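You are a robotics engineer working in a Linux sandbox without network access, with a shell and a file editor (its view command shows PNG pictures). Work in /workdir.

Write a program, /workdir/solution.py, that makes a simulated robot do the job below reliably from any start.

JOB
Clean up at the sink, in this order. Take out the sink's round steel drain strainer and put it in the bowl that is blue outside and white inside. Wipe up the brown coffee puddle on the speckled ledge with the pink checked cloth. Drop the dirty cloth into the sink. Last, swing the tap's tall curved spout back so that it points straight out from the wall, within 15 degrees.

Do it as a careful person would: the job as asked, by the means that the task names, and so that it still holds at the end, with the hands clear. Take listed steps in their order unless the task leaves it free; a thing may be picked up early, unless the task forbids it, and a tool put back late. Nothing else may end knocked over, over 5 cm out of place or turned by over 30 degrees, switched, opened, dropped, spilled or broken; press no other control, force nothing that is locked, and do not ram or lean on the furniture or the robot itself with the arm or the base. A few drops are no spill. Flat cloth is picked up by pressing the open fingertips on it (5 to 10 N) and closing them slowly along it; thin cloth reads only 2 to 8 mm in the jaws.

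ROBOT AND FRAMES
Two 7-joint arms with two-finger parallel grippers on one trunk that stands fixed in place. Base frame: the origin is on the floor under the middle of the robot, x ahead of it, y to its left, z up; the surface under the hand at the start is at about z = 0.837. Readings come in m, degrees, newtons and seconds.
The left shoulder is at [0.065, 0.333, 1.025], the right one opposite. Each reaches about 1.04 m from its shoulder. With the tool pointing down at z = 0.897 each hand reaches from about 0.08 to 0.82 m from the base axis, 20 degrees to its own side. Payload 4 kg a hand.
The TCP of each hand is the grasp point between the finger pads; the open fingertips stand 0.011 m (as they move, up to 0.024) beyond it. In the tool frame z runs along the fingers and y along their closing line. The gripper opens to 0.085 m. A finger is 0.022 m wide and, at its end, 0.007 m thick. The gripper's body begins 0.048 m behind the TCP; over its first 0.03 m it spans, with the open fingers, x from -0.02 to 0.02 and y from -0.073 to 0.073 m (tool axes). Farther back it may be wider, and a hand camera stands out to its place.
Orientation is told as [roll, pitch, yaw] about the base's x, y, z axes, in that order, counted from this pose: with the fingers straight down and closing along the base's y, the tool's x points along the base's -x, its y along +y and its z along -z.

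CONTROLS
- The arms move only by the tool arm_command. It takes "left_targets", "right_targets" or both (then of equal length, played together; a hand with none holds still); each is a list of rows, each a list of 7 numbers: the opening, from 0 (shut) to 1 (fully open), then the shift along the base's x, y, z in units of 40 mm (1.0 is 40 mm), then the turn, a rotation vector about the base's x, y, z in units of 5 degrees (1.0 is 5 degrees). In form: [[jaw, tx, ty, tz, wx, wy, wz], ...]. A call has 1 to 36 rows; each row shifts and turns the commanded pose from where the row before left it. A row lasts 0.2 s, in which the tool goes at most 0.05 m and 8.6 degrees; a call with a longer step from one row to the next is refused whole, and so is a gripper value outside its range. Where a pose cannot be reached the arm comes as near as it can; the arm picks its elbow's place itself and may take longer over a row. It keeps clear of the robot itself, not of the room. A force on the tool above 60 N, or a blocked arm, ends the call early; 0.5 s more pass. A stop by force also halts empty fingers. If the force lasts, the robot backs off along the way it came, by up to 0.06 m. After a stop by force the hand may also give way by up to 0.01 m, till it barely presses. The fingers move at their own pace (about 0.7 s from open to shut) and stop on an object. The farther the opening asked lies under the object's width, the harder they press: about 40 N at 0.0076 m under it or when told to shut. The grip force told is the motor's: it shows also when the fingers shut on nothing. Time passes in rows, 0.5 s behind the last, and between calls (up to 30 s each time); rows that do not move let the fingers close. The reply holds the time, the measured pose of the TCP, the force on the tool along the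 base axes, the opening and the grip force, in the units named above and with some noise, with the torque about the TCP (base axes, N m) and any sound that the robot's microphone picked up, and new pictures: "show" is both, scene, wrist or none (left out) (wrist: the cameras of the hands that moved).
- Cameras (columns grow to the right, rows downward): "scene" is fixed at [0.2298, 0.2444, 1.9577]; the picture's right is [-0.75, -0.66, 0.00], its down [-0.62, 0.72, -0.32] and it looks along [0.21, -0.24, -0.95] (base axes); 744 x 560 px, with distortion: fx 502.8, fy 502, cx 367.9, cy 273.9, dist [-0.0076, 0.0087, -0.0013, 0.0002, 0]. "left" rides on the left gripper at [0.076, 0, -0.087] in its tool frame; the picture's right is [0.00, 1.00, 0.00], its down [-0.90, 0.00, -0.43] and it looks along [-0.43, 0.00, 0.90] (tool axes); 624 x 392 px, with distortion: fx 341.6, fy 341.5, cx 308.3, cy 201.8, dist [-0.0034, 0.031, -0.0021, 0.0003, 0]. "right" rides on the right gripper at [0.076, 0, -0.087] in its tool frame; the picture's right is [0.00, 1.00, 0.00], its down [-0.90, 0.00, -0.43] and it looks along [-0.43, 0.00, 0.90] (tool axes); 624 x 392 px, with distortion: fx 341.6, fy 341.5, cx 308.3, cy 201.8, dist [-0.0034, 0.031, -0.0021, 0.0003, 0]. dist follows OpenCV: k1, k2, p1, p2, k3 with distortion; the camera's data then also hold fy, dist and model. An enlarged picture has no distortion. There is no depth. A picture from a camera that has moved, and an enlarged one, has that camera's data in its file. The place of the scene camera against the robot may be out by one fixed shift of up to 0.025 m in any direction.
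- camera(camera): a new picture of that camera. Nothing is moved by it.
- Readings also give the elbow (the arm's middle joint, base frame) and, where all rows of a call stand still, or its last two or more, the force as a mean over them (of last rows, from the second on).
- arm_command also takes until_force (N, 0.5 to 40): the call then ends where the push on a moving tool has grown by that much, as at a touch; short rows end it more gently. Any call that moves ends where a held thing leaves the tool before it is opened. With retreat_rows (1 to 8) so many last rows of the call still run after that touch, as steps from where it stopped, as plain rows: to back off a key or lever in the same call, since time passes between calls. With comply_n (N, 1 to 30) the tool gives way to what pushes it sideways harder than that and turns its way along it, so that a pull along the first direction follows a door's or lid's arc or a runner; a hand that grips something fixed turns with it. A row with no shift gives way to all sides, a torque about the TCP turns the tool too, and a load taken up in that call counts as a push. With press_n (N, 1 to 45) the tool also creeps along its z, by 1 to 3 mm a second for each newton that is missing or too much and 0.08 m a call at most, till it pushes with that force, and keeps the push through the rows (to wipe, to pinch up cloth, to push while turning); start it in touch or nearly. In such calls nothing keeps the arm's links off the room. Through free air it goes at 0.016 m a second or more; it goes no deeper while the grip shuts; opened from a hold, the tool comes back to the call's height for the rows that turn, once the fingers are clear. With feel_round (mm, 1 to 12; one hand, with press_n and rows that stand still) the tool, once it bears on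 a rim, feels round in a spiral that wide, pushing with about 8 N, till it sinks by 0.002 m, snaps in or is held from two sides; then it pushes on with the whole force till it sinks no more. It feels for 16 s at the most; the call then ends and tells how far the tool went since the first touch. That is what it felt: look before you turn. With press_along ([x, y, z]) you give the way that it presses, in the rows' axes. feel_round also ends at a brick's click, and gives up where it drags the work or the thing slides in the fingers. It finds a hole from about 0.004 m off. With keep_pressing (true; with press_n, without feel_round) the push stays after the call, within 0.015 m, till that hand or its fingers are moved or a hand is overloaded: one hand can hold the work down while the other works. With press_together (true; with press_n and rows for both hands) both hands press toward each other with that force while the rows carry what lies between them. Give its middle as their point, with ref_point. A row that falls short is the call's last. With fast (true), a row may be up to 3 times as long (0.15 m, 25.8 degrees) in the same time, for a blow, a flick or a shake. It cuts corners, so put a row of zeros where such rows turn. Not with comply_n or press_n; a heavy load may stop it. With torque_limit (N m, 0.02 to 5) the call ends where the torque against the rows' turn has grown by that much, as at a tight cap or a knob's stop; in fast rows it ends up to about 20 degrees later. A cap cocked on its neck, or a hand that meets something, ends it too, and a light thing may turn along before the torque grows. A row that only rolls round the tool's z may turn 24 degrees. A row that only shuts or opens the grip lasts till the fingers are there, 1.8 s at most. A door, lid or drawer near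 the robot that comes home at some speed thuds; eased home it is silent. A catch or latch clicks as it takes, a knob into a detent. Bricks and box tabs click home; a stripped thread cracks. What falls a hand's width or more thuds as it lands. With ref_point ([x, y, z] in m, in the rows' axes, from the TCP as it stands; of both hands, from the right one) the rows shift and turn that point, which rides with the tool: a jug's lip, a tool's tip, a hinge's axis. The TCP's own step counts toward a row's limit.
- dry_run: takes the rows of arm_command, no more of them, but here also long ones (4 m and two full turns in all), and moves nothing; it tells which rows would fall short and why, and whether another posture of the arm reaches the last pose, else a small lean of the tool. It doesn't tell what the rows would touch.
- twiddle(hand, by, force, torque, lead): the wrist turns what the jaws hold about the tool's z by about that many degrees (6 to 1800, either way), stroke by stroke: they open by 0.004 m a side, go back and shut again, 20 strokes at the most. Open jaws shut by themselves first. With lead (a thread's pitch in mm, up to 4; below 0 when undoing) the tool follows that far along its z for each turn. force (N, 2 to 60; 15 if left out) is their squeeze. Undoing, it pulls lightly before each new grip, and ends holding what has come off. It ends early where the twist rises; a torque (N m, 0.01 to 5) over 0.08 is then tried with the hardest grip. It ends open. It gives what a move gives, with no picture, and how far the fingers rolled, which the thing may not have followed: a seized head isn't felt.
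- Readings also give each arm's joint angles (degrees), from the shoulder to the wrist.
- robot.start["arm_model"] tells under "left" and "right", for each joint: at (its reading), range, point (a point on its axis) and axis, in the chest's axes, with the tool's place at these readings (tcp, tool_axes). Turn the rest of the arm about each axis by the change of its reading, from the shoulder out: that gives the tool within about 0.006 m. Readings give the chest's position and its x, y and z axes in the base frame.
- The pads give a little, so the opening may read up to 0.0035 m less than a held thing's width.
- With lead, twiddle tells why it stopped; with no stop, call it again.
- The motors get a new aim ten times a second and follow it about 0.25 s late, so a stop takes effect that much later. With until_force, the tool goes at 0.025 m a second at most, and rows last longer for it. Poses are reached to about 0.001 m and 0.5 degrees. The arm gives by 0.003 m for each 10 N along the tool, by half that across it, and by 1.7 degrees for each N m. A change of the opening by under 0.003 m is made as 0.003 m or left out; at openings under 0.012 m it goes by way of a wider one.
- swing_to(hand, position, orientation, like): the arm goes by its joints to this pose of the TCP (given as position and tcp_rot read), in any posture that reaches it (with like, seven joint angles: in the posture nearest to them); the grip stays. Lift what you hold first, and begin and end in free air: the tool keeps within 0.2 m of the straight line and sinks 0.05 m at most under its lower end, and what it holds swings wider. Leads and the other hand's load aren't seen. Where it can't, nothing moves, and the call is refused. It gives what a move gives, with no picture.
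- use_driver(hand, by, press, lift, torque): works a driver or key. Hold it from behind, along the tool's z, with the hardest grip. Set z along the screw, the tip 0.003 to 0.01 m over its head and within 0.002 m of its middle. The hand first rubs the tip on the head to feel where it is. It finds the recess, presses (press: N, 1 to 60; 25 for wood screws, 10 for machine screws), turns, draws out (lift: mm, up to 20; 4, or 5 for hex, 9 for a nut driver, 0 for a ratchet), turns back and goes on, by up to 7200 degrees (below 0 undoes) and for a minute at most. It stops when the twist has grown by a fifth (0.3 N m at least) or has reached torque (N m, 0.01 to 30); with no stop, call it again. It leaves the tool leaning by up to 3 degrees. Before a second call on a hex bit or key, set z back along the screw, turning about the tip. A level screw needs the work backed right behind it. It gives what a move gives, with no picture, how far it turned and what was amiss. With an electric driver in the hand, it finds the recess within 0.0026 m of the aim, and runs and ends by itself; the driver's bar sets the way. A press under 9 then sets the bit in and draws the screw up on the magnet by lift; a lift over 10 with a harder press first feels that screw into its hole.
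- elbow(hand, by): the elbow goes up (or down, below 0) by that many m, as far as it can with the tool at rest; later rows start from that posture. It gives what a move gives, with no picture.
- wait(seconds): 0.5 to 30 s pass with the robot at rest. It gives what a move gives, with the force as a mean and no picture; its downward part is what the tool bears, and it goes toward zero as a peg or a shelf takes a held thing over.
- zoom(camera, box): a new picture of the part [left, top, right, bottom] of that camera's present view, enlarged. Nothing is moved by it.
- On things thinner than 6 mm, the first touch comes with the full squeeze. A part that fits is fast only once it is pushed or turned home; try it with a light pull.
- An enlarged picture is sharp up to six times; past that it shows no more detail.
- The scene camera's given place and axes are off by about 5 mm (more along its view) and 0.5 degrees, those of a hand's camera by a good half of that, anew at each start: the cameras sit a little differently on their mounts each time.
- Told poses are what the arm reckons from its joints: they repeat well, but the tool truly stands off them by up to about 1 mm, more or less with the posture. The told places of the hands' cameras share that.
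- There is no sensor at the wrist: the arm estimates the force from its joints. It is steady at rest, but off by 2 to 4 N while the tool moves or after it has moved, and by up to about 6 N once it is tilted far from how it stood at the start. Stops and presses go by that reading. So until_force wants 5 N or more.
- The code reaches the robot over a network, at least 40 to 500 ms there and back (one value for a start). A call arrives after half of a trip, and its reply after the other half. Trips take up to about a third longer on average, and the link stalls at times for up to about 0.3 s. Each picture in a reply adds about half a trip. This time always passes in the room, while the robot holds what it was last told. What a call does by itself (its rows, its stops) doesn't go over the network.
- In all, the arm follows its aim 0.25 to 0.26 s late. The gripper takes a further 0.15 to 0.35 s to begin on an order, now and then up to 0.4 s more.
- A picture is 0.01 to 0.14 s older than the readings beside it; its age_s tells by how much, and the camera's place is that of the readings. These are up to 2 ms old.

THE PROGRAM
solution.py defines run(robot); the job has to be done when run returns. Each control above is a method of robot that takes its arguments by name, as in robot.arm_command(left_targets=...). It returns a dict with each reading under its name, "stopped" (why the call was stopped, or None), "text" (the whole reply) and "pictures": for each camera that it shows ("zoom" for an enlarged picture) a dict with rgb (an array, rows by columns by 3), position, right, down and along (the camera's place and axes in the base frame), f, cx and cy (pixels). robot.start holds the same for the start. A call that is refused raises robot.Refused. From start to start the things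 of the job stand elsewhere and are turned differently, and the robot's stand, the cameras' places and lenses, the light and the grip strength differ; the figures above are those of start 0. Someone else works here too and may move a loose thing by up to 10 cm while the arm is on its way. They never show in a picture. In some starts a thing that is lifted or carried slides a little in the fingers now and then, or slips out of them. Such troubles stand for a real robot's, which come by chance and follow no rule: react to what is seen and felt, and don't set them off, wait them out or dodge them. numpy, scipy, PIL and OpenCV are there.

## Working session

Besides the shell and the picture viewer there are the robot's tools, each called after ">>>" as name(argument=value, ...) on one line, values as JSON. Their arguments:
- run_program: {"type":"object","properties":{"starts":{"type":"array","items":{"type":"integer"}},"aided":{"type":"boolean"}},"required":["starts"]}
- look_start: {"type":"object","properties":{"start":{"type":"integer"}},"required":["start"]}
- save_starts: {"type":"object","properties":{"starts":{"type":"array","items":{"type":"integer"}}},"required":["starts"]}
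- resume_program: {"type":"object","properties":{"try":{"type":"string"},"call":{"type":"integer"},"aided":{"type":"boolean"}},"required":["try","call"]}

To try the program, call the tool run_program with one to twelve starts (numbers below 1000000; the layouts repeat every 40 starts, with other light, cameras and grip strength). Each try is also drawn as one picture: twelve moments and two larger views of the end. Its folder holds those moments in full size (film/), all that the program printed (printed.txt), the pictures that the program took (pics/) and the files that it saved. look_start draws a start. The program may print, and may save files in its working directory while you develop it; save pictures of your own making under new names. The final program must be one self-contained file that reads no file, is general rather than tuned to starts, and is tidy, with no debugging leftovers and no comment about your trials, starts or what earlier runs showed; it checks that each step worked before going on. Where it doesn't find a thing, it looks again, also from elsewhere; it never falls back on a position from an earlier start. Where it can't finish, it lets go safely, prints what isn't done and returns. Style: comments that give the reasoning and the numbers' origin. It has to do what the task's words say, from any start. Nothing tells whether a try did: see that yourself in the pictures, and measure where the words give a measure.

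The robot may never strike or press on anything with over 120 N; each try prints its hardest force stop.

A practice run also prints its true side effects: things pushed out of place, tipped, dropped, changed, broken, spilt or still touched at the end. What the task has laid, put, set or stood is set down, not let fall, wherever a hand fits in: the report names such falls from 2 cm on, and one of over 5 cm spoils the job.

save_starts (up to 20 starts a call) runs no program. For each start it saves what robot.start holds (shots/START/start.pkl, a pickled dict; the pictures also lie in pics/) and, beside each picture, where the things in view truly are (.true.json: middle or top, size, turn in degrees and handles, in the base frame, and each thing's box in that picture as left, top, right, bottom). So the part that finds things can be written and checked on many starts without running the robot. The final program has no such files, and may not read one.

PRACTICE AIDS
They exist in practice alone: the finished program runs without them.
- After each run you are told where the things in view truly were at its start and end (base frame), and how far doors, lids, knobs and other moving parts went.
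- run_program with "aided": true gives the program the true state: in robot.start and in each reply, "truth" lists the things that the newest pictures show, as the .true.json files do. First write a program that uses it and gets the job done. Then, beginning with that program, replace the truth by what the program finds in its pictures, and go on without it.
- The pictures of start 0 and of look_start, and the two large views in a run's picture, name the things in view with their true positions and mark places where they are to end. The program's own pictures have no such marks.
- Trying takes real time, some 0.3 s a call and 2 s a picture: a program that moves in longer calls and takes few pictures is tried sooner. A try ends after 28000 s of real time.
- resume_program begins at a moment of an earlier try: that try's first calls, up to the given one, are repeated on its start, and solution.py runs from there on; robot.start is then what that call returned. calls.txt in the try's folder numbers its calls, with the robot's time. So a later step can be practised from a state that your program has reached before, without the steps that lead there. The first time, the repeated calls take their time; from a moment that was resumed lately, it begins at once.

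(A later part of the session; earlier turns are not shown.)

>>> run_program(starts=[56,57,58,59,60,61,62,63,64,65,66,67])

```text
start 56: the program ran to its end; ended at 161 s after 79 calls; force stops 0; side effects: none; picture: runs/015_start56/film.png
truly, at the start (base frame, m): sink strainer middle [0.793, 0.251, 0.62], turned -78.0 degrees; cereal bowl middle [0.324, -0.288, 0.871], turned -142.0 degrees; checked cloth middle [0.562, 0.163, 0.847], its own corners [[0.491, 0.113, 0.848], [0.487, 0.195, 0.842], [0.487, 0.197, 0.855], [0.484, 0.13, 0.852]], 19% lying open; sink top [0.789, 0.254, 0.643], turned -90.0 degrees; tap spout middle [0.999, 0.253, 1.075], turned to 45.0 degrees (shut 0.0, open 60.0)
truly, at the end (base frame, m): sink strainer middle [0.325, -0.285, 0.863], turned -134.0 degrees; cereal bowl middle [0.324, -0.287, 0.871], turned -141.0 degrees; checked cloth middle [0.785, 0.25, 0.651], its own corners [[0.719, 0.211, 0.649], [0.725, 0.29, 0.646], [0.716, 0.291, 0.659], [0.707, 0.226, 0.653]], 17% lying open; sink top [0.789, 0.254, 0.643], turned -90.0 degrees; tap spout middle [0.999, 0.254, 1.075], turned to 3.7 degrees (shut 0.0, open 60.0); tap nozzle middle [0.843, 0.258, 1.047], turned to -0.7 degrees (shut 0.0, open 28.0); tap lever middle [0.959, 0.255, 0.96], turned to 0.0 degrees (shut 0.0, open 90.0); tap hose middle [0.944, 0.257, 1.183], turned to -0.1 degrees (shut 0.0, open 22.0)
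truly, parts that move: tap spout turns from 0 (shut) to 60 (open) degrees: 45 at the start, 3.7 to 45 on the way, 3.7 at the end; cleaner spray trigger turns from 0 (shut) to 22 (open) degrees: -0 at the start, -0 to -0 on the way, -0 at the end; tap nozzle turns from 0 (shut) to 28 (open) degrees: -0 at the start, -0.7 to -0 on the way, -0.7 at the end; tap hose turns from 0 (shut) to 22 (open) degrees: -0 at the start, -0.1 to -0 on the way, -0.1 at the end; tap lever turns from 0 (shut) to 90 (open) degrees: 0 at the start, 0 to 0 on the way, 0 at the end; top counter drawer slides from 0 (shut) to 380 (open) mm: 0 at the start, 0 to 0 on the way, 0 at the end
Done: find the sink
Trying again: stopped in row 20 (left hand): the held thing left the tool; the commanded pose is now the measured one
Done: put the strainer in the bowl
Done: wipe up the puddle
Done: drop the cloth into the sink
Done: swing the spout straight

start 57: the program ran to its end; ended at 142 s after 64 calls; force stops 0; side effects: none; picture: runs/015_start57/film.png
truly, at the start (base frame, m): sink strainer middle [0.843, 0.251, 0.62], turned -78.0 degrees; cereal bowl middle [0.387, -0.17, 0.871], turned 156.0 degrees; checked cloth middle [0.612, 0.163, 0.847], its own corners [[0.541, 0.113, 0.848], [0.537, 0.195, 0.842], [0.537, 0.197, 0.855], [0.534, 0.13, 0.852]], 19% lying open; sink top [0.839, 0.254, 0.643], turned -90.0 degrees; tap spout middle [1.049, 0.253, 1.075], turned to 45.0 degrees (shut 0.0, open 60.0)
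truly, at the end (base frame, m): sink strainer middle [0.384, -0.169, 0.863], turned -125.0 degrees; cereal bowl middle [0.387, -0.17, 0.871], turned 156.0 degrees; checked cloth middle [0.829, 0.254, 0.652], its own corners [[0.76, 0.216, 0.65], [0.764, 0.288, 0.647], [0.761, 0.295, 0.659], [0.75, 0.23, 0.656]], 17% lying open; sink top [0.839, 0.254, 0.643], turned -90.0 degrees; tap spout middle [1.049, 0.254, 1.075], turned to 3.6 degrees (shut 0.0, open 60.0); tap nozzle middle [0.894, 0.258, 1.046], turned to -1.1 degrees (shut 0.0, open 28.0); tap lever middle [1.009, 0.256, 0.96], turned to 0.0 degrees (shut 0.0, open 90.0); tap hose middle [0.994, 0.257, 1.183], turned to -0.2 degrees (shut 0.0, open 22.0)
truly, parts that move: tap spout turns from 0 (shut) to 60 (open) degrees: 45 at the start, 3.6 to 45 on the way, 3.6 at the end; cleaner spray trigger turns from 0 (shut) to 22 (open) degrees: -0 at the start, -0 to -0 on the way, -0 at the end; tap nozzle turns from 0 (shut) to 28 (open) degrees: -0 at the start, -1.1 to -0 on the way, -1.1 at the end; tap hose turns from 0 (shut) to 22 (open) degrees: -0 at the start, -0.2 to -0 on the way, -0.2 at the end; tap lever turns from 0 (shut) to 90 (open) degrees: 0 at the start, 0 to 0 on the way, 0 at the end; top counter drawer slides from 0 (shut) to 380 (open) mm: 0 at the start, 0 to 0 on the way, 0 at the end; right sink cupboard door turns from 0 (shut) to 100 (open) degrees: 0 at the start, 0 to 0 on the way, 0 at the end; left sink cupboard door turns from 0 (shut) to 80 (open) degrees: 0 at the start, 0 to 0 on the way, 0 at the end
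Done: find the sink
Done: put the strainer in the bowl
Done: wipe up the puddle
Done: drop the cloth into the sink
Done: swing the spout straight

start 58: the program ran to its end; ended at 121 s after 64 calls; force stops 0; side effects: none; picture: runs/015_start58/film.png
truly, at the start (base frame, m): sink strainer middle [0.793, 0.201, 0.62], turned -78.0 degrees; cereal bowl middle [0.353, -0.25, 0.871], turned 75.0 degrees; checked cloth middle [0.562, 0.113, 0.847], its own corners [[0.491, 0.063, 0.848], [0.487, 0.145, 0.842], [0.487, 0.147, 0.855], [0.484, 0.08, 0.852]], 19% lying open; sink top [0.789, 0.204, 0.643], turned -90.0 degrees
truly, at the end (base frame, m): sink strainer middle [0.355, -0.248, 0.863], turned -131.0 degrees; cereal bowl middle [0.353, -0.25, 0.871], turned 75.0 degrees; checked cloth middle [0.78, 0.204, 0.651], its own corners [[0.711, 0.17, 0.649], [0.719, 0.247, 0.646], [0.716, 0.251, 0.659], [0.7, 0.187, 0.652]], 17% lying open; sink top [0.789, 0.204, 0.643], turned -90.0 degrees; tap spout middle [0.999, 0.204, 1.075], turned to 3.4 degrees (shut 0.0, open 60.0); tap nozzle middle [0.844, 0.208, 1.047], turned to -1.1 degrees (shut 0.0, open 28.0); tap lever middle [0.959, 0.206, 0.96], turned to 0.0 degrees (shut 0.0, open 90.0); tap hose middle [0.944, 0.208, 1.183], turned to -0.1 degrees (shut 0.0, open 22.0)
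truly, parts that move: tap nozzle turns from 0 (shut) to 28 (open) degrees: -0 at the start, -1.1 to -0 on the way, -1.1 at the end; tap spout turns from 0 (shut) to 60 (open) degrees: 45 at the start, 3.4 to 45 on the way, 3.4 at the end; tap lever turns from 0 (shut) to 90 (open) degrees: 0 at the start, 0 to 0 on the way, 0 at the end; tap hose turns from 0 (shut) to 22 (open) degrees: -0 at the start, -0.1 to -0 on the way, -0.1 at the end
Done: find the sink
Done: put the strainer in the bowl
Done: wipe up the puddle
Done: drop the cloth into the sink
Done: swing the spout straight

start 59: the program ran to its end; ended at 122 s after 64 calls; force stops 0; side effects: none; picture: runs/015_start59/film.png
truly, at the start (base frame, m): sink strainer middle [0.793, 0.251, 0.62], turned -78.0 degrees; cereal bowl middle [0.325, 0.033, 0.871], turned -114.0 degrees; checked cloth middle [0.562, 0.163, 0.847], its own corners [[0.491, 0.113, 0.848], [0.487, 0.195, 0.842], [0.487, 0.197, 0.855], [0.484, 0.13, 0.852]], 19% lying open; sink top [0.789, 0.254, 0.643], turned -90.0 degrees; tap spout middle [0.999, 0.253, 1.075], turned to 45.0 degrees (shut 0.0, open 60.0)
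truly, at the end (base frame, m): sink strainer middle [0.324, 0.033, 0.863], turned -117.0 degrees; cereal bowl middle [0.325, 0.033, 0.871], turned -114.0 degrees; checked cloth middle [0.78, 0.253, 0.652], its own corners [[0.712, 0.214, 0.65], [0.715, 0.285, 0.647], [0.711, 0.294, 0.66], [0.702, 0.23, 0.658]], 17% lying open; sink top [0.789, 0.254, 0.643], turned -90.0 degrees; tap spout middle [0.999, 0.254, 1.075], turned to 4.2 degrees (shut 0.0, open 60.0); tap nozzle middle [0.843, 0.256, 1.047], turned to -1.0 degrees (shut 0.0, open 28.0); tap lever middle [0.959, 0.255, 0.96], turned to 0.0 degrees (shut 0.0, open 90.0); tap hose middle [0.944, 0.257, 1.183], turned to -0.1 degrees (shut 0.0, open 22.0)
truly, parts that move: tap spout turns from 0 (shut) to 60 (open) degrees: 45 at the start, 4.2 to 45 on the way, 4.2 at the end; tap nozzle turns from 0 (shut) to 28 (open) degrees: -0 at the start, -1 to -0 on the way, -1 at the end; tap hose turns from 0 (shut) to 22 (open) degrees: -0 at the start, -0.1 to -0 on the way, -0.1 at the end; tap lever turns from 0 (shut) to 90 (open) degrees: 0 at the start, 0 to 0 on the way, 0 at the end; right sink cupboard door turns from 0 (shut) to 100 (open) degrees: 0 at the start, 0 to 0 on the way, 0 at the end
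Done: find the sink
Done: put the strainer in the bowl
Done: wipe up the puddle
Done: drop the cloth into the sink
Done: swing the spout straight

start 60: the program ran to its end; ended at 133 s after 64 calls; force stops 0; side effects: none; picture: runs/015_start60/film.png
truly, at the start (base frame, m): sink strainer middle [0.793, 0.251, 0.62], turned -78.0 degrees; cereal bowl middle [0.456, -0.074, 0.871], turned 55.0 degrees; checked cloth middle [0.562, 0.163, 0.847], its own corners [[0.491, 0.113, 0.848], [0.487, 0.195, 0.842], [0.487, 0.197, 0.855], [0.484, 0.13, 0.852]], 19% lying open; sink top [0.789, 0.254, 0.643], turned -90.0 degrees; tap spout middle [0.999, 0.253, 1.075], turned to 45.0 degrees (shut 0.0, open 60.0)
truly, at the end (base frame, m): sink strainer middle [0.456, -0.077, 0.863], turned -115.0 degrees; cereal bowl middle [0.456, -0.074, 0.871], turned 55.0 degrees; checked cloth middle [0.783, 0.251, 0.654], its own corners [[0.71, 0.224, 0.651], [0.72, 0.289, 0.648], [0.72, 0.298, 0.658], [0.705, 0.241, 0.655]], 15% lying open; sink top [0.789, 0.254, 0.643], turned -90.0 degrees; tap spout middle [0.999, 0.254, 1.075], turned to 4.7 degrees (shut 0.0, open 60.0); tap nozzle middle [0.843, 0.255, 1.047], turned to -0.9 degrees (shut 0.0, open 28.0); tap lever middle [0.959, 0.256, 0.96], turned to 0.0 degrees (shut 0.0, open 90.0); tap hose middle [0.944, 0.256, 1.183], turned to -0.1 degrees (shut 0.0, open 22.0)
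truly, parts that move: tap spout turns from 0 (shut) to 60 (open) degrees: 45 at the start, 4.7 to 45 on the way, 4.7 at the end; tap nozzle turns from 0 (shut) to 28 (open) degrees: -0 at the start, -0.9 to -0 on the way, -0.9 at the end; tap hose turns from 0 (shut) to 22 (open) degrees: -0 at the start, -0.1 to -0 on the way, -0.1 at the end; tap lever turns from 0 (shut) to 90 (open) degrees: 0 at the start, 0 to 0 on the way, 0 at the end; top counter drawer slides from 0 (shut) to 380 (open) mm: 0 at the start, 0 to 0 on the way, 0 at the end; right sink cupboard door turns from 0 (shut) to 100 (open) degrees: 0 at the start, 0 to 0 on the way, 0 at the end
Done: find the sink
Done: put the strainer in the bowl
Done: wipe up the puddle
Done: drop the cloth into the sink
Done: swing the spout straight

start 61: the program ran to its end; ended at 117 s after 64 calls; force stops 0; side effects: none; picture: runs/015_start61/film.png
truly, at the start (base frame, m): sink strainer middle [0.793, 0.251, 0.62], turned -78.0 degrees; cereal bowl middle [0.401, -0.022, 0.871], turned -93.0 degrees; checked cloth middle [0.562, 0.163, 0.847], its own corners [[0.491, 0.113, 0.848], [0.487, 0.195, 0.842], [0.487, 0.197, 0.855], [0.484, 0.13, 0.852]], 19% lying open; sink top [0.789, 0.254, 0.643], turned -90.0 degrees
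truly, at the end (base frame, m): sink strainer middle [0.399, -0.023, 0.863], turned -115.0 degrees; cereal bowl middle [0.401, -0.022, 0.871], turned -93.0 degrees; checked cloth middle [0.783, 0.243, 0.652], its own corners [[0.713, 0.21, 0.649], [0.724, 0.278, 0.644], [0.722, 0.294, 0.66], [0.704, 0.229, 0.657]], 16% lying open; sink top [0.789, 0.254, 0.643], turned -90.0 degrees; tap spout middle [0.999, 0.254, 1.075], turned to 5.8 degrees (shut 0.0, open 60.0); tap nozzle middle [0.843, 0.252, 1.047], turned to -1.1 degrees (shut 0.0, open 28.0); tap lever middle [0.959, 0.255, 0.96], turned to 0.0 degrees (shut 0.0, open 90.0); tap hose middle [0.944, 0.255, 1.183], turned to -0.1 degrees (shut 0.0, open 22.0)
truly, parts that move: tap nozzle turns from 0 (shut) to 28 (open) degrees: -0 at the start, -1.1 to -0 on the way, -1.1 at the end; tap lever turns from 0 (shut) to 90 (open) degrees: 0 at the start, 0 to 0 on the way, 0 at the end; tap spout turns from 0 (shut) to 60 (open) degrees: 45 at the start, 5.8 to 45 on the way, 5.8 at the end; tap hose turns from 0 (shut) to 22 (open) degrees: -0 at the start, -0.1 to -0 on the way, -0.1 at the end
Done: find the sink
Done: put the strainer in the bowl
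Done: wipe up the puddle
Done: drop the cloth into the sink
Done: swing the spout straight

start 62: the program ran to its end; ended at 125 s after 64 calls; force stops 0; side effects: none; picture: runs/015_start62/film.png
truly, at the start (base frame, m): sink strainer middle [0.793, 0.301, 0.62], turned -78.0 degrees; cereal bowl middle [0.434, -0.271, 0.871], turned 171.0 degrees; checked cloth middle [0.562, 0.213, 0.847], its own corners [[0.491, 0.163, 0.848], [0.487, 0.245, 0.842], [0.487, 0.247, 0.855], [0.484, 0.18, 0.852]], 19% lying open; sink top [0.789, 0.304, 0.643], turned -90.0 degrees; tap spout middle [0.999, 0.303, 1.075], turned to 45.0 degrees (shut 0.0, open 60.0)
truly, at the end (base frame, m): cereal bowl middle [0.434, -0.271, 0.871], turned 171.0 degrees; checked cloth middle [0.783, 0.306, 0.65], its own corners [[0.725, 0.255, 0.648], [0.715, 0.335, 0.644], [0.709, 0.337, 0.654], [0.71, 0.27, 0.649]], 16% lying open; sink top [0.789, 0.304, 0.643], turned -90.0 degrees; tap spout middle [0.999, 0.304, 1.075], turned to 3.0 degrees (shut 0.0, open 60.0); tap nozzle middle [0.843, 0.309, 1.047], turned to -0.8 degrees (shut 0.0, open 28.0); tap lever middle [0.959, 0.305, 0.96], turned to 0.0 degrees (shut 0.0, open 90.0); tap hose middle [0.944, 0.308, 1.183], turned to -0.1 degrees (shut 0.0, open 22.0)
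truly, parts that move: tap spout turns from 0 (shut) to 60 (open) degrees: 45 at the start, 3 to 45 on the way, 3 at the end; tap nozzle turns from 0 (shut) to 28 (open) degrees: -0 at the start, -0.8 to -0 on the way, -0.8 at the end; tap hose turns from 0 (shut) to 22 (open) degrees: -0 at the start, -0.1 to -0 on the way, -0.1 at the end; tap lever turns from 0 (shut) to 90 (open) degrees: 0 at the start, 0 to 0 on the way, 0 at the end; top counter drawer slides from 0 (shut) to 380 (open) mm: 0 at the start, 0 to 0 on the way, 0 at the end
Done: find the sink
Done: put the strainer in the bowl
Done: wipe up the puddle
Done: drop the cloth into the sink
Done: swing the spout straight

start 63: the program ran to its end; ended at 147 s after 64 calls; force stops 0; side effects: none; picture: runs/015_start63/film.png
truly, at the start (base frame, m): sink strainer middle [0.793, 0.251, 0.62], turned -78.0 degrees; cereal bowl middle [0.471, -0.168, 0.871], turned -177.0 degrees; checked cloth middle [0.562, 0.163, 0.847], its own corners [[0.491, 0.113, 0.848], [0.487, 0.195, 0.842], [0.487, 0.197, 0.855], [0.484, 0.13, 0.852]], 19% lying open; sink top [0.789, 0.254, 0.643], turned -90.0 degrees; tap spout middle [0.999, 0.253, 1.075], turned to 45.0 degrees (shut 0.0, open 60.0)
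truly, at the end (base frame, m): sink strainer middle [0.472, -0.167, 0.863], turned -119.0 degrees; cereal bowl middle [0.471, -0.168, 0.871], turned -177.0 degrees; checked cloth middle [0.782, 0.248, 0.651], its own corners [[0.713, 0.208, 0.649], [0.721, 0.286, 0.645], [0.715, 0.293, 0.656], [0.704, 0.226, 0.654]], 16% lying open; sink top [0.789, 0.254, 0.643], turned -90.0 degrees; tap spout middle [0.999, 0.254, 1.075], turned to 5.0 degrees (shut 0.0, open 60.0); tap nozzle middle [0.843, 0.254, 1.047], turned to -1.0 degrees (shut 0.0, open 28.0); tap lever middle [0.959, 0.255, 0.96], turned to 0.0 degrees (shut 0.0, open 90.0); tap hose middle [0.944, 0.256, 1.183], turned to -0.1 degrees (shut 0.0, open 22.0)
truly, parts that move: tap spout turns from 0 (shut) to 60 (open) degrees: 45 at the start, 5 to 45 on the way, 5 at the end; cleaner spray trigger turns from 0 (shut) to 22 (open) degrees: -0 at the start, -0 to -0 on the way, -0 at the end; tap nozzle turns from 0 (shut) to 28 (open) degrees: -0 at the start, -1 to -0 on the way, -1 at the end; tap hose turns from 0 (shut) to 22 (open) degrees: -0 at the start, -0.1 to -0 on the way, -0.1 at the end; tap lever turns from 0 (shut) to 90 (open) degrees: 0 at the start, 0 to 0 on the way, 0 at the end; top counter drawer slides from 0 (shut) to 380 (open) mm: 0 at the start, 0 to 0 on the way, 0 at the end
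Done: find the sink
Done: put the strainer in the bowl
Done: wipe up the puddle
Done: drop the cloth into the sink
Done: swing the spout straight

start 64: the program ran to its end; ended at 135 s after 72 calls; force stops 0; side effects: none; picture: runs/015_start64/film.png
truly, at the start (base frame, m): sink strainer middle [0.793, 0.251, 0.62], turned -78.0 degrees; cereal bowl middle [0.312, -0.122, 0.871], turned 149.0 degrees; checked cloth middle [0.562, 0.163, 0.847], its own corners [[0.491, 0.113, 0.848], [0.487, 0.195, 0.842], [0.487, 0.197, 0.855], [0.484, 0.13, 0.852]], 19% lying open; sink top [0.789, 0.254, 0.643], turned -90.0 degrees; tap spout middle [0.999, 0.253, 1.075], turned to 45.0 degrees (shut 0.0, open 60.0)
truly, at the end (base frame, m): sink strainer middle [0.308, -0.121, 0.865], turned -129.0 degrees; cereal bowl middle [0.311, -0.122, 0.871], turned 148.0 degrees; checked cloth middle [0.782, 0.246, 0.652], its own corners [[0.713, 0.208, 0.651], [0.726, 0.286, 0.645], [0.718, 0.291, 0.652], [0.703, 0.226, 0.659]], 16% lying open; sink top [0.789, 0.254, 0.643], turned -90.0 degrees; tap spout middle [0.999, 0.254, 1.075], turned to 5.7 degrees (shut 0.0, open 60.0); tap nozzle middle [0.844, 0.252, 1.046], turned to -1.2 degrees (shut 0.0, open 28.0); tap lever middle [0.959, 0.256, 0.96], turned to 0.0 degrees (shut 0.0, open 90.0); tap hose middle [0.944, 0.255, 1.183], turned to -0.1 degrees (shut 0.0, open 22.0)
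truly, parts that move: tap spout turns from 0 (shut) to 60 (open) degrees: 45 at the start, 5.7 to 45 on the way, 5.7 at the end; cleaner spray trigger turns from 0 (shut) to 22 (open) degrees: -0 at the start, -0 to -0 on the way, -0 at the end; tap nozzle turns from 0 (shut) to 28 (open) degrees: -0 at the start, -1.2 to -0 on the way, -1.2 at the end; tap hose turns from 0 (shut) to 22 (open) degrees: -0 at the start, -0.1 to -0 on the way, -0.1 at the end; tap lever turns from 0 (shut) to 90 (open) degrees: 0 at the start, 0 to 0 on the way, 0 at the end; top counter drawer slides from 0 (shut) to 380 (open) mm: 0 at the start, 0 to 0 on the way, 0 at the end
Done: find the sink
Done: put the strainer in the bowl
Done: wipe up the puddle
Done: drop the cloth into the sink
Done: swing the spout straight

start 65: the program ran to its end; ended at 134 s after 64 calls; force stops 0; side effects: none; picture: runs/015_start65/film.png
truly, at the start (base frame, m): sink strainer middle [0.793, 0.301, 0.62], turned -78.0 degrees; cereal bowl middle [0.304, -0.119, 0.871], turned -89.0 degrees; checked cloth middle [0.562, 0.213, 0.847], its own corners [[0.491, 0.163, 0.848], [0.487, 0.245, 0.842], [0.487, 0.247, 0.855], [0.484, 0.18, 0.852]], 19% lying open; sink top [0.789, 0.304, 0.643], turned -90.0 degrees; tap spout middle [0.999, 0.303, 1.075], turned to 45.0 degrees (shut 0.0, open 60.0)
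truly, at the end (base frame, m): sink strainer middle [0.308, -0.118, 0.864], turned -130.0 degrees; cereal bowl middle [0.305, -0.119, 0.871], turned -89.0 degrees; checked cloth middle [0.785, 0.306, 0.65], its own corners [[0.726, 0.253, 0.649], [0.717, 0.333, 0.644], [0.711, 0.338, 0.654], [0.711, 0.27, 0.65]], 17% lying open; sink top [0.789, 0.304, 0.643], turned -90.0 degrees; tap spout middle [0.999, 0.304, 1.075], turned to 3.9 degrees (shut 0.0, open 60.0); tap nozzle middle [0.844, 0.307, 1.046], turned to -1.1 degrees (shut 0.0, open 28.0); tap lever middle [0.959, 0.305, 0.96], turned to 0.0 degrees (shut 0.0, open 90.0); tap hose middle [0.944, 0.307, 1.183], turned to -0.2 degrees (shut 0.0, open 22.0)
truly, parts that move: tap spout turns from 0 (shut) to 60 (open) degrees: 45 at the start, 3.9 to 45 on the way, 3.9 at the end; cleaner spray trigger turns from 0 (shut) to 22 (open) degrees: -0 at the start, -0 to -0 on the way, -0 at the end; tap nozzle turns from 0 (shut) to 28 (open) degrees: -0 at the start, -1.1 to -0 on the way, -1.1 at the end; tap hose turns from 0 (shut) to 22 (open) degrees: -0 at the start, -0.2 to -0 on the way, -0.2 at the end; tap lever turns from 0 (shut) to 90 (open) degrees: 0 at the start, 0 to 0 on the way, 0 at the end; top counter drawer slides from 0 (shut) to 380 (open) mm: 0 at the start, 0 to 0 on the way, 0 at the end; right sink cupboard door turns from 0 (shut) to 100 (open) degrees: 0 at the start, 0 to 0 on the way, 0 at the end; left sink cupboard door turns from 0 (shut) to 80 (open) degrees: 0 at the start, 0 to 0 on the way, 0 at the end
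Done: find the sink
Done: put the strainer in the bowl
Done: wipe up the puddle
Done: drop the cloth into the sink
Done: swing the spout straight

start 66: the program ran to its end; ended at 123 s after 64 calls; force stops 0; side effects: none; picture: runs/015_start66/film.png
truly, at the start (base frame, m): sink strainer middle [0.843, 0.301, 0.62], turned -78.0 degrees; cereal bowl middle [0.422, -0.009, 0.871], turned 176.0 degrees; checked cloth middle [0.612, 0.213, 0.847], its own corners [[0.541, 0.163, 0.848], [0.537, 0.245, 0.842], [0.537, 0.247, 0.855], [0.534, 0.18, 0.852]], 19% lying open; sink top [0.839, 0.304, 0.643], turned -90.0 degrees; tap spout middle [1.049, 0.303, 1.075], turned to 45.0 degrees (shut 0.0, open 60.0)
truly, at the end (base frame, m): sink strainer middle [0.423, -0.012, 0.863], turned -113.0 degrees; cereal bowl middle [0.422, -0.009, 0.871], turned 177.0 degrees; checked cloth middle [0.838, 0.297, 0.651], its own corners [[0.77, 0.255, 0.649], [0.775, 0.335, 0.644], [0.773, 0.341, 0.653], [0.759, 0.275, 0.651]], 16% lying open; sink top [0.839, 0.304, 0.643], turned -90.0 degrees; tap spout middle [1.049, 0.304, 1.075], turned to 4.4 degrees (shut 0.0, open 60.0); tap nozzle middle [0.893, 0.306, 1.047], turned to -1.0 degrees (shut 0.0, open 28.0); tap lever middle [1.009, 0.305, 0.96], turned to 0.0 degrees (shut 0.0, open 90.0); tap hose middle [0.994, 0.306, 1.183], turned to -0.2 degrees (shut 0.0, open 22.0)
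truly, parts that move: tap spout turns from 0 (shut) to 60 (open) degrees: 45 at the start, 4.4 to 45 on the way, 4.4 at the end; tap nozzle turns from 0 (shut) to 28 (open) degrees: -0 at the start, -1 to -0 on the way, -1 at the end; tap hose turns from 0 (shut) to 22 (open) degrees: -0 at the start, -0.2 to -0 on the way, -0.2 at the end; tap lever turns from 0 (shut) to 90 (open) degrees: 0 at the start, 0 to 0 on the way, 0 at the end; top counter drawer slides from 0 (shut) to 380 (open) mm: 0 at the start, 0 to 0 on the way, 0 at the end
Done: find the sink
Done: put the strainer in the bowl
Done: wipe up the puddle
Done: drop the cloth into the sink
Done: swing the spout straight

start 67: the program ran to its end; ended at 133 s after 64 calls; force stops 0; side effects: none; picture: runs/015_start67/film.png
truly, at the start (base frame, m): sink strainer middle [0.793, 0.251, 0.62], turned -78.0 degrees; cereal bowl middle [0.356, -0.237, 0.871], turned 180.0 degrees; checked cloth middle [0.562, 0.163, 0.847], its own corners [[0.491, 0.113, 0.848], [0.487, 0.195, 0.842], [0.487, 0.197, 0.855], [0.484, 0.13, 0.852]], 19% lying open; sink top [0.789, 0.254, 0.643], turned -90.0 degrees; tap spout middle [0.999, 0.253, 1.075], turned to 45.0 degrees (shut 0.0, open 60.0)
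truly, at the end (base frame, m): sink strainer middle [0.358, -0.236, 0.863], turned -130.0 degrees; cereal bowl middle [0.356, -0.237, 0.871], turned 180.0 degrees; checked cloth middle [0.781, 0.255, 0.652], its own corners [[0.715, 0.214, 0.648], [0.716, 0.287, 0.648], [0.711, 0.292, 0.661], [0.703, 0.228, 0.653]], 17% lying open; sink top [0.789, 0.254, 0.643], turned -90.0 degrees; tap spout middle [0.999, 0.254, 1.075], turned to 3.4 degrees (shut 0.0, open 60.0); tap nozzle middle [0.843, 0.258, 1.047], turned to -0.9 degrees (shut 0.0, open 28.0); tap lever middle [0.959, 0.255, 0.96], turned to 0.0 degrees (shut 0.0, open 90.0); tap hose middle [0.944, 0.257, 1.183], turned to -0.2 degrees (shut 0.0, open 22.0)
truly, parts that move: tap spout turns from 0 (shut) to 60 (open) degrees: 45 at the start, 3.4 to 45 on the way, 3.4 at the end; cleaner spray trigger turns from 0 (shut) to 22 (open) degrees: -0 at the start, -0 to -0 on the way, -0 at the end; tap nozzle turns from 0 (shut) to 28 (open) degrees: -0 at the start, -0.9 to -0 on the way, -0.9 at the end; tap hose turns from 0 (shut) to 22 (open) degrees: -0 at the start, -0.2 to -0 on the way, -0.2 at the end; tap lever turns from 0 (shut) to 90 (open) degrees: 0 at the start, 0 to 0 on the way, 0 at the end; top counter drawer slides from 0 (shut) to 380 (open) mm: 0 at the start, 0 to 0 on the way, 0 at the end
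Done: find the sink
Done: put the strainer in the bowl
Done: wipe up the puddle
Done: drop the cloth into the sink
Done: swing the spout straight
```

```bash
cd /workdir && grep -v "truth:" runs/015_start56/log.txt | sed -n 22,50p | cut -c1-200; grep -n "truth" runs/015_start56/log.txt | sed -n 17,20p | cut -c1-200; echo ======; grep -v "truth:" runs/015_start64/log.txt | sed -n '/put the strainer in/,/wipe up/p' | cut -c1-190
```

```text
     fit_hole_pattern -> (0.967, [0.7946 0.2529 0.6077]) [0.0s]
     fit_hole_pattern -> (0.364, [0.8064 0.2656 0.6093]) [0.0s]
  #13 arm_command left n=2 {} t=26.2 p=[0.7916, 0.2525, 0.6797] r=[0.1, 15.2, 174.1] q=[ 7 71  3 54 -4 40  2] F=[0.6, -0.6, 1.7] gap=0.0236 gf=0.0 real=4 
  #14 arm_command left n=10 {'until_force': 8.0} t=29.0 p=[0.7902, 0.2537, 0.6333] r=[0.1, 15.1, 174.1] q=[ 7 76  3 53 -4 36  2] F=[1.4, 0.3, 0.3] gap=0.0236 gf=0.0 real=5 
  #15 arm_command left n=2 {} t=30.8 p=[0.7902, 0.2534, 0.6336] r=[0.1, 15.2, 174.1] q=[ 7 76  3 53 -4 36  2] F=[1.1, -0.1, -0.2] gap=0.0106 gf=21.5 real=4 
  #16 arm_command left n=7 {} t=33.1 p=[0.7898, 0.2534, 0.6985] r=[0.1, 15.1, 174.1] q=[ 7 69  3 55 -4 41  2] F=[0.7, 0.3, 0.0] gap=0.0106 gf=21.8 real=6 
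  #17 camera {'camera': 'scene'} t=33.1
     find_bowls -> ([ 0.312 -0.28   0.905]) [0.1s]
  #18 arm_command left n=26 {} t=38.6 p=[0.429, -0.0785, 0.9891] r=[-0.1, 20.0, 131.9] q=[ 40  23 -11  93   7  45  -5] F=[1.3, 2.0, 2.2] gap=0.0 gf=17.9 real=13 stopped in row 20 (left hand): the held
     text: heard: thud
** Trying again: stopped in row 20 (left hand): the held thing left the tool; the commanded pose is now the measured one
  #19 arm_command left n=5 {} t=40.4 p=[0.3553, 0.0038, 1.0872] r=[0.1, 25.2, 132.0] q=[ 35   1 -13 104   0  50   0] F=[0.3, 1.8, -0.8] gap=0.0239 gf=0.0 real=6 
  #20 camera {'camera': 'left'} t=40.4
     find_hole_patterns -> ([ 0.4996 -0.0538  0.842 ], [ 0.494  -0.0522  0.859 ]) [0.7s]
  #21 zoom {'camera': 'left', 'box': [173, 28, 308, 164]} t=40.4
     find_hole_patterns -> ([ 0.5    -0.0534  0.842 ], [ 0.4936 -0.0518  0.859 ]) [0.1s]
     fit_hole_pattern -> (0.813, [ 0.4999 -0.0538  0.8415]) [0.0s]
     fit_hole_pattern -> (0.815, [ 0.4998 -0.0538  0.8418]) [0.0s]
  #22 arm_command left n=8 {} t=44.7 p=[0.51, -0.0632, 0.9412] r=[-0.2, -0.3, 139.0] q=[38 45 -8 59  6 77 -4] F=[2.9, -0.5, 0.4] gap=0.0239 gf=0.1 real=8 
  #23 camera {'camera': 'left'} t=44.7
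  #24 zoom {'camera': 'left', 'box': [189, 80, 424, 293]} t=44.7
     find_hole_patterns -> ([ 0.5618 -0.031   0.842 ]) [0.1s]
     fit_hole_pattern -> (0.820, [ 0.5616 -0.0305  0.8408]) [0.0s]
  #25 arm_command left n=5 {} t=47.6 p=[0.5735, -0.039, 0.9421] r=[0.1, 0.2, 144.2] q=[33 50 -6 49  5 82 -2] F=[1.1, 0.3, -0.8] gap=0.0239 gf=0.1 real=6 
  #26 camera {'camera': 'left'} t=47.6
  #27 zoom {'camera': 'left', 'box': [191, 83, 423, 295]} t=47.6
     find_hole_patterns -> ([ 0.5628 -0.0301  0.842 ], [ 0.5564 -0.0253  0.842 ]) [0.1s]
     fit_hole_pattern -> (0.729, [ 0.5627 -0.0298  0.8413]) [0.0s]
     fit_hole_pattern -> (0.337, [ 0.5565 -0.0264  0.8434]) [0.0s]
======
** Done: put the strainer in the bowl
  #35 camera {'camera': 'scene'} t=54.2
     find_cloth -> <4004 pts [0.486 0.102 0.855]..[0.634 0.22  0.855]> [0.0s]
     pinch_pose -> ([0.5549 0.1611 0.855 ], 19.941) [0.0s]
  #36 arm_command left n=12 {} t=58.2 p=[0.5556, 0.1608, 0.9648] r=[-0.1, 0.1, -178.9] q=[ 19  33   1  77   0  70 -19] F=[1.2, -0.1, 0.1] gap=0.0848 gf=0.0 real=5 
  #37 camera {'camera': 'left'} t=58.2
     find_cloth -> <3653 pts [0.488 0.102 0.855]..[0.632 0.212 0.855]> [0.0s]
     pinch_pose -> ([0.5553 0.1587 0.855 ], 20.590) [0.0s]
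  #38 arm_command left n=4 {} t=59.8 p=[0.5557, 0.1584, 0.8899] r=[-0.2, -0.1, -178.5] q=[ 20  37   1  83   0  60 -20] F=[0.5, -0.3, 0.2] gap=0.0848 gf=0.0 real=3 
  #39 arm_command left n=12 {'until_force': 6.0} t=62.3 p=[0.556, 0.1578, 0.8574] r=[-0.4, -0.1, -178.5] q=[ 20  40   1  86   0  55 -20] F=[0.9, 1.3, 3.2] gap=0.0851 gf=0.7 real=29 stopped i
  #40 arm_command left n=6 {'until_force': 6.0} t=63.6 p=[0.5559, 0.1588, 0.8554] r=[-0.6, 0.3, -178.4] q=[ 20  40   1  86   0  54 -21] F=[0.6, 0.6, 3.3] gap=0.0861 gf=1.2 real=31 stopped in
  #41 arm_command left n=23 {'press_n': 8} t=70.2 p=[0.5565, 0.1589, 0.8695] r=[-0.3, 0.0, -178.7] q=[ 20  39   1  85   0  56 -20] F=[-1.2, 0.2, 8.8] gap=0.0195 gf=21.7 real=170 
  #42 arm_command left n=5 {} t=71.8 p=[0.5559, 0.1584, 0.9153] r=[-0.3, 0.1, -178.7] q=[ 20  36   1  81   0  63 -20] F=[-0.9, -0.6, -0.3] gap=0.0189 gf=20.4 real=40 
  #43 arm_command right n=14 {} t=75.2 p=[0.3698, -0.1265, 1.1974] r=[-0.2, 55.1, -90.2] q=[  4   1  13 102 -54  90 106] F=[-2.0, -2.3, -0.8] gap=0.0851 gf=0.0 real=75 
  #44 camera {'camera': 'right'} t=75.2
     find_bowls -> ([ 0.312  -0.1211  0.905 ]) [0.2s]
     blueness -> 0.088 [0.0s]
  #45 zoom {'camera': 'right', 'box': [240, 90, 376, 197]} t=75.2
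     inspect_ledge -> <1587 pts [0.3281 0.1939 0.837 ]..[0.4141 0.2999 0.837 ]> [0.3s]
  #46 arm_command left n=12 {} t=78.8 p=[0.3398, 0.1688, 0.8917] r=[0.1, -0.2, -179.7] q=[ 27  15  -3 122   1  43 -31] F=[1.8, -0.2, 1.0] gap=0.0189 gf=20.0 real=82 
  #47 arm_command left n=8 {'until_force': 6.0} t=80.7 p=[0.3408, 0.1679, 0.8726] r=[0.1, -0.2, -179.7] q=[ 27  18  -3 123   1  39 -31] F=[-0.2, -1.0, 2.1] gap=0.0189 gf=20.2 real=39 stopped
  #48 arm_command left n=5 {'until_force': 6.0} t=81.9 p=[0.3405, 0.1685, 0.8715] r=[0.1, -0.2, -179.6] q=[ 27  18  -3 124   1  39 -31] F=[-0.1, -0.1, 4.1] gap=0.0189 gf=20.1 real=28 stopped
  #49 arm_command left n=36 {'press_n': 9} t=89.7 p=[0.3826, 0.2806, 0.8691] r=[0.6, 0.2, -179.9] q=[  8  18  -1 124  -1  38  -8] F=[-0.4, -4.4, 10.0] gap=0.0189 gf=20.1 real=153 
  #50 arm_command left n=16 {'press_n': 9} t=93.5 p=[0.4022, 0.1707, 0.8693] r=[0.0, 0.1, -179.7] q=[ 24  23  -1 114   1  42 -26] F=[0.3, 2.5, 8.6] gap=0.0189 gf=20.8 real=67 
  #51 arm_command left n=11 {} t=96.3 p=[0.5603, 0.2476, 0.9131] r=[0.3, -0.2, 179.7] q=[10 34  2 85 -1 61 -8] F=[0.2, 0.3, 0.1] gap=0.0189 gf=20.2 real=48 
  #52 arm_command right n=2 {} t=97.4 p=[0.3699, -0.1261, 1.1973] r=[-0.1, 55.1, -90.2] q=[  4   1  13 102 -54  90 106] F=[-2.2, -1.9, 0.2] gap=0.0851 gf=0.0 real=20 
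  #53 camera {'camera': 'right'} t=97.4
     find_bowls -> ([ 0.312  -0.1211  0.905 ]) [0.2s]
     blueness -> 0.088 [0.0s]
  #54 zoom {'camera': 'right', 'box': [240, 91, 376, 197]} t=97.4
     inspect_ledge -> None [0.3s]
** Done: wipe up the puddle
```

View /workdir/runs/015_start62/film.png

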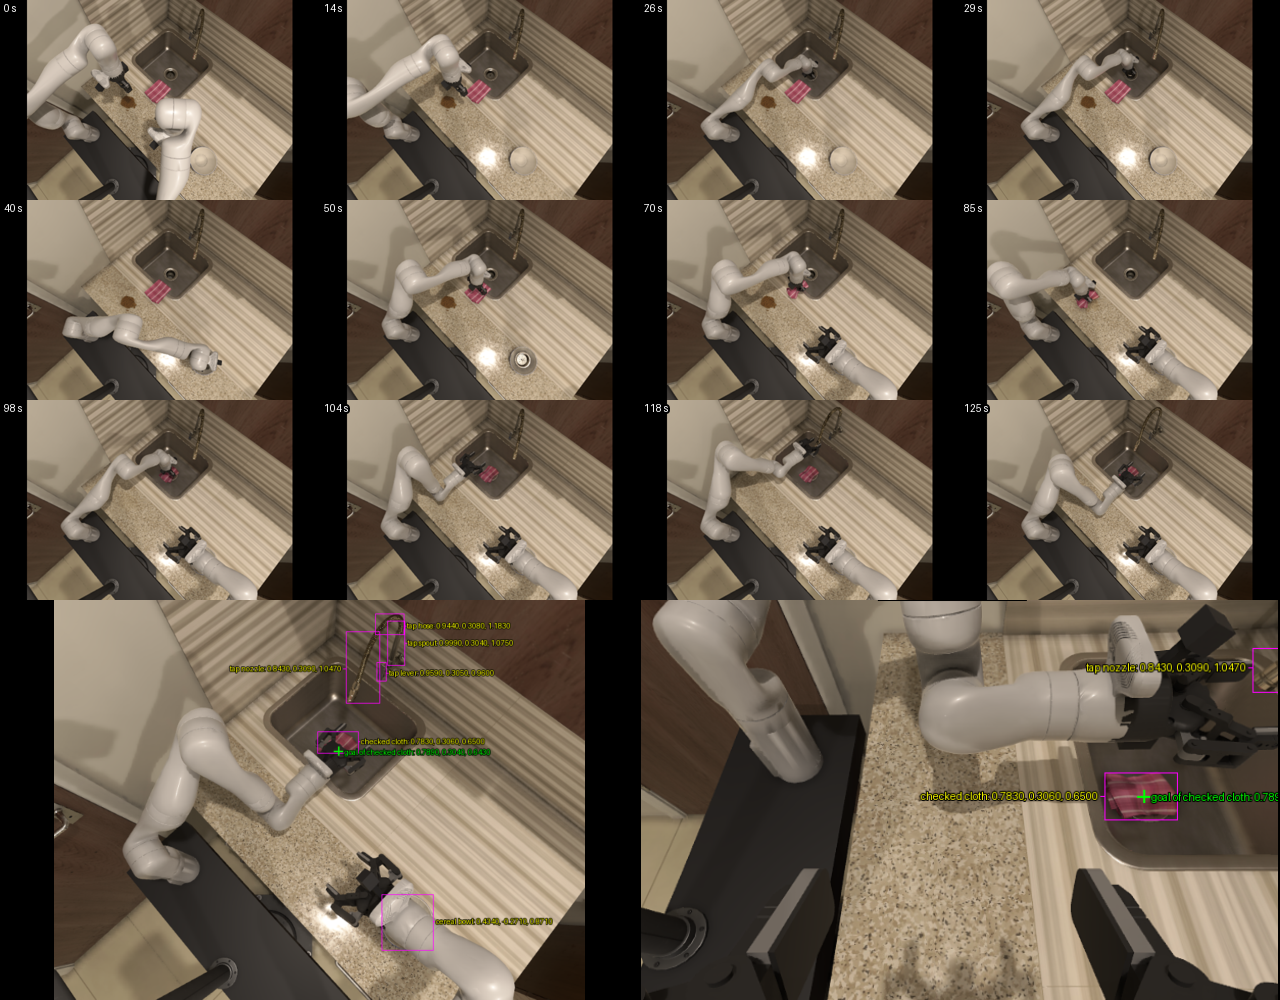

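```bash
cd /workdir && grep -v "truth:" runs/015_start64/log.txt | sed -n '/#16 /,/put the strainer in/p' | cut -c1-190; echo; for s in 56 57 58 59 60 61 62 63 64 65 66 67; do echo $s $(grep -h "blueness" runs/015_start$s/log.txt | awk '{print $3}' | tr '\n' ' ') '|' $(grep -h fit_spout runs/015_start$s/log.txt | sed 's/.*-> //; s/\[[0-9.]*s\]//' | tr '\n' ' '); done
```

```text
  #16 arm_command left n=7 {} t=29.7 p=[0.7887, 0.2476, 0.6989] r=[0.1, 15.7, 173.6] q=[ 7 69  2 56 -3 39  2] F=[1.1, -1.1, -0.3] gap=0.0109 gf=24.0 real=4 
  #17 camera {'camera': 'scene'} t=29.7
     find_bowls -> () [0.1s]
  #18 arm_command left n=20 {} t=34.6 p=[0.3413, 0.272, 1.0864] r=[0.0, 25.3, 168.5] q=[  9 -22  -2 121  -1  56   2] F=[1.8, -0.2, 0.7] gap=0.0109 gf=24.4 real=11 
  #19 camera {'camera': 'left'} t=34.6
     find_bowls -> () [0.3s]
  #20 arm_command left n=10 {} t=37.7 p=[0.682, 0.2618, 0.9745] r=[0.1, 25.2, 173.5] q=[ 7 30  2 86 -2 39  2] F=[2.0, -1.3, 0.7] gap=0.0109 gf=24.0 real=6 
  #21 camera {'camera': 'left'} t=37.7
     find_bowls -> () [0.3s]
  #22 arm_command left n=9 {} t=40.6 p=[0.5295, 0.0103, 1.0885] r=[-0.3, 24.7, 146.2] q=[29 18 -8 82  4 55 -4] F=[2.0, -0.5, 1.0] gap=0.0109 gf=23.9 real=6 
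  #23 camera {'camera': 'left'} t=40.6
     find_bowls -> () [0.3s]
  #24 arm_command left n=6 {} t=43.0 p=[0.3442, 0.0311, 1.0869] r=[-0.2, 24.9, 133.3] q=[ 30  -3 -15 107  -1  51   2] F=[1.4, 0.3, 0.9] gap=0.0109 gf=23.7 real=5 
  #25 camera {'camera': 'left'} t=43.0
     find_bowls -> ([ 0.309 -0.118  0.905]) [0.2s]
     blueness -> 0.265 [0.0s]
  #26 arm_command left n=5 {} t=45.0 p=[0.2867, -0.0792, 0.9945] r=[0.5, 20.1, 119.1] q=[ 42  13 -22 106   8  41  -7] F=[2.5, 0.1, 0.2] gap=0.0109 gf=24.6 real=4 
  #27 camera {'camera': 'left'} t=45.0
     find_bowls -> ([ 0.303 -0.118  0.905]) [0.3s]
     blueness -> 0.259 [0.0s]
  #28 arm_command left n=8 {} t=47.7 p=[0.3034, -0.1178, 0.9125] r=[0.0, 16.1, 118.5] q=[ 50  26 -16 103  13  36 -12] F=[1.6, -0.2, 0.6] gap=0.0109 gf=23.9 real=6 
  #29 arm_command left n=14 {'until_force': 6.0} t=50.1 p=[0.3037, -0.1179, 0.8817] r=[0.0, 16.0, 118.5] q=[ 51  29 -15 105  15  31 -13] F=[2.2, 0.3, 1.3] gap=0.0109 gf=24.1 real=6 stopped i
  #30 arm_command left n=8 {'until_force': 6.0} t=51.3 p=[0.3045, -0.1178, 0.8809] r=[0.0, 16.1, 118.5] q=[ 51  29 -15 105  15  31 -13] F=[1.8, 0.2, 1.6] gap=0.0109 gf=23.9 real=5 stopped in
  #31 arm_command left n=2 {} t=52.8 p=[0.3037, -0.1182, 0.8805] r=[0.0, 16.0, 118.5] q=[ 51  29 -15 105  15  31 -13] F=[1.2, -0.6, 1.0] gap=0.0237 gf=0.1 real=3 
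  #32 arm_command left n=4 {} t=54.2 p=[0.3022, -0.1171, 1.0002] r=[0.0, 16.1, 118.5] q=[ 47  20 -19  94  10  51  -8] F=[1.1, 0.1, 0.7] gap=0.0237 gf=0.0 real=3 
  #33 camera {'camera': 'left'} t=54.2
     find_bowls -> ([ 0.306 -0.118  0.905]) [0.3s]
     blueness -> 0.297 [0.0s]
  #34 zoom {'camera': 'left', 'box': [213, 113, 395, 292]} t=54.2
     find_hole_patterns -> ([ 0.3024 -0.1216  0.842 ], [ 0.3048 -0.124   0.859 ]) [0.1s]
     fit_hole_pattern -> (0.914, [ 0.3027 -0.1218  0.8429]) [0.0s]
     fit_hole_pattern -> (0.912, [ 0.3027 -0.1218  0.8429]) [0.0s]
** Done: put the strainer in the bowl

56 0.273 0.339 | ([0.9975 0.256 ], 40.561, 0.386) ([0.9976 0.2574], -1.084, 0.412)
57 0.208 0.234 0.104 0.103 | ([1.0535 0.2556], 40.922, 0.382) ([1.0541 0.2562], -0.613, 0.394)
58 0.225 0.264 | ([1.0009 0.2066], 40.621, 0.387) ([1.0001 0.2078], -1.240, 0.408)
59 0.220 0.251 0.166 0.166 | ([1.0017 0.2552], 40.785, 0.368) ([1.0028 0.2558], -0.190, 0.397)
60 0.245 0.331 0.160 0.148 | ([0.9987 0.254 ], 41.035, 0.400) ([1. 0.2544], 0.271, 0.445)
61 0.239 0.274 0.153 0.161 | ([1.0025 0.2494], 40.427, 0.407) ([1.0046 0.2499], 0.983, 0.434)
62 0.232 0.266 | ([0.9947 0.3082], 40.581, 0.369) ([0.9966 0.3091], -1.714, 0.411)
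63 0.227 0.233 | ([1.0052 0.2531], 40.177, 0.373) ([1.0061 0.2535], 0.223, 0.407)
64 0.265 0.259 0.297 0.088 0.088 | ([1.0068 0.2499], 40.226, 0.401) ([1.01 0.2512], 1.140, 0.437)
65 0.231 0.268 0.154 0.155 | ([0.9997 0.3058], 40.895, 0.346) ([1.002 0.3071], -0.531, 0.400)
66 0.222 0.281 0.140 0.132 | ([1.0453 0.3029], 40.833, 0.370) ([1.0476 0.3037], -0.100, 0.404)
67 0.272 | ([1.0032 0.2567], 40.443, 0.397) ([1.005 0.2574], -1.346, 0.417)
```

```bash
cd /workdir && grep -h "DROP" runs/01[34]_start*/log.txt | sed 's/.*row/row/' | cut -c1-120; ls runs/013_start4*/log.txt | wc -l; cat shots/0/pics/000_left.true.json | head -60
```

```text
row 0 of 25 hand [0.768 0.252 0.768] -> [([0.793, 0.25, 0.62], 0)]
row 8 of 25 hand [0.642 0.203 0.978] -> [([0.736, 0.269, 0.66], 2)]
row 6 of 23 hand [0.641 0.203 0.977] -> [([0.802, 0.255, 0.649], 65)]
row 5 of 23 hand [0.709 0.304 0.941] -> [([0.802, 0.302, 0.647], 54)]
row 1 of 7 hand [0.84  0.304 0.677] -> [([0.843, 0.301, 0.62], 0)]
row 12 of 25 hand [0.631 0.115 0.983] -> [([0.812, 0.311, 0.66], 179)]
row 12 of 21 hand [0.547 0.033 0.986] -> [([0.587, 0.06, 0.867], 20)]
row 2 of 7 hand [0.593 0.027 0.93 ] -> [([0.596, 0.026, 0.857], 0)]
row 3 of 7 hand [0.592 0.025 0.941] -> [([0.594, 0.023, 0.857], 0)]
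row 5 of 26 hand [0.712 0.206 0.941] -> [([0.799, 0.195, 0.657], 165)]
row 10 of 27 hand [0.613 0.076 0.98 ] -> [([0.888, 0.116, 0.662], 2)]
row 9 of 23 hand [0.622 0.164 0.98 ] -> [([0.783, 0.249, 0.658], 164)]
row 1 of 22 hand [0.756 0.203 0.802] -> [([0.793, 0.202, 0.62], 0)]
row 4 of 22 hand [0.723 0.206 0.906] -> [([0.79, 0.193, 0.646], 46)]
row 5 of 21 hand [0.768 0.253 0.941] -> [([0.944, 0.19, 0.662], 2)]
row 6 of 21 hand [0.707 0.249 0.976] -> [([0.744, 0.25, 0.66], 2)]
row 5 of 19 hand [0.68  0.221 0.976] -> [([0.787, 0.258, 0.647], 54)]
row 8 of 23 hand [0.638 0.222 0.978] -> [([0.874, 0.278, 0.661], 2)]
row 7 of 25 hand [0.736 0.27  0.977] -> [([0.867, 0.252, 0.66], 178)]
row 9 of 24 hand [0.667 0.175 0.98 ] -> [([0.773, 0.2, 0.662], 2)]
row 8 of 22 hand [0.647 0.25  0.978] -> [([0.721, 0.305, 0.66], 2)]
row 3 of 20 hand [0.707 0.306 0.936] -> [([0.728, 0.41, 0.661], 2)]
row 7 of 26 hand [0.682 0.274 0.976] -> [([0.743, 0.315, 0.66], 2)]
row 5 of 24 hand [0.683 0.274 0.976] -> [([0.8, 0.301, 0.646], 36)]
row 6 of 20 hand [0.698 0.209 0.975] -> [([0.785, 0.203, 0.646], 49)]
row 5 of 25 hand [0.74  0.209 0.867] -> [([0.803, 0.154, 0.66], 1)]
row 8 of 22 hand [0.634 0.224 0.979] -> [([0.793, 0.251, 0.62], 0)]
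row 3 of 22 hand [0.739 0.252 0.872] -> [([0.904, 0.32, 0.679], 73)]
8
{"time_s": 0.0, "things": [{"name": "sink strainer", "centre": [0.793, 0.251, 0.62], "size": [0.086, 0.086, 0.037], "yaw": -78.0, "tilt": 0, "foot_top_z": [0.602, 0.638], "box": [243, 248, 280, 278]}, {"name": "cereal bowl", "centre": [0.273, -0.178, 0.871], "size": [0.15, 0.148, 0.068], "yaw": 0.0, "tilt": 0, "foot_top_z": [0.837, 0.905]}, {"name": "checked cloth", "centre": [0.562, 0.163, 0.847], "corners": [[0.635, 0.111, 0.849], [0.623, 0.218, 0.85], [0.49, 0.217, 0.86], [0.499, 0.102, 0.84]], "top_z": 0.861, "own_corners": [[0.491, 0.113, 0.848], [0.487, 0.195, 0.842], [0.487, 0.197, 0.855], [0.484, 0.13, 0.852]], "lies_open": 0.19, "box": [117, 167, 216, 262]}, {"name": "sink", "top": [0.789, 0.254, 0.643], "size": [0.34, 0.29], "yaw": -90.0}, {"name": "tap spout", "centre": [0.999, 0.253, 1.075], "handles": [[1.0, 0.254, 1.061]], "moves": "turns", "axis": [0.0, 0.0, 1.0], "pivot": [1.0, 0.254, 0.981], "now": 45.0, "shut_open": [0.0, 60.0]}]}
```

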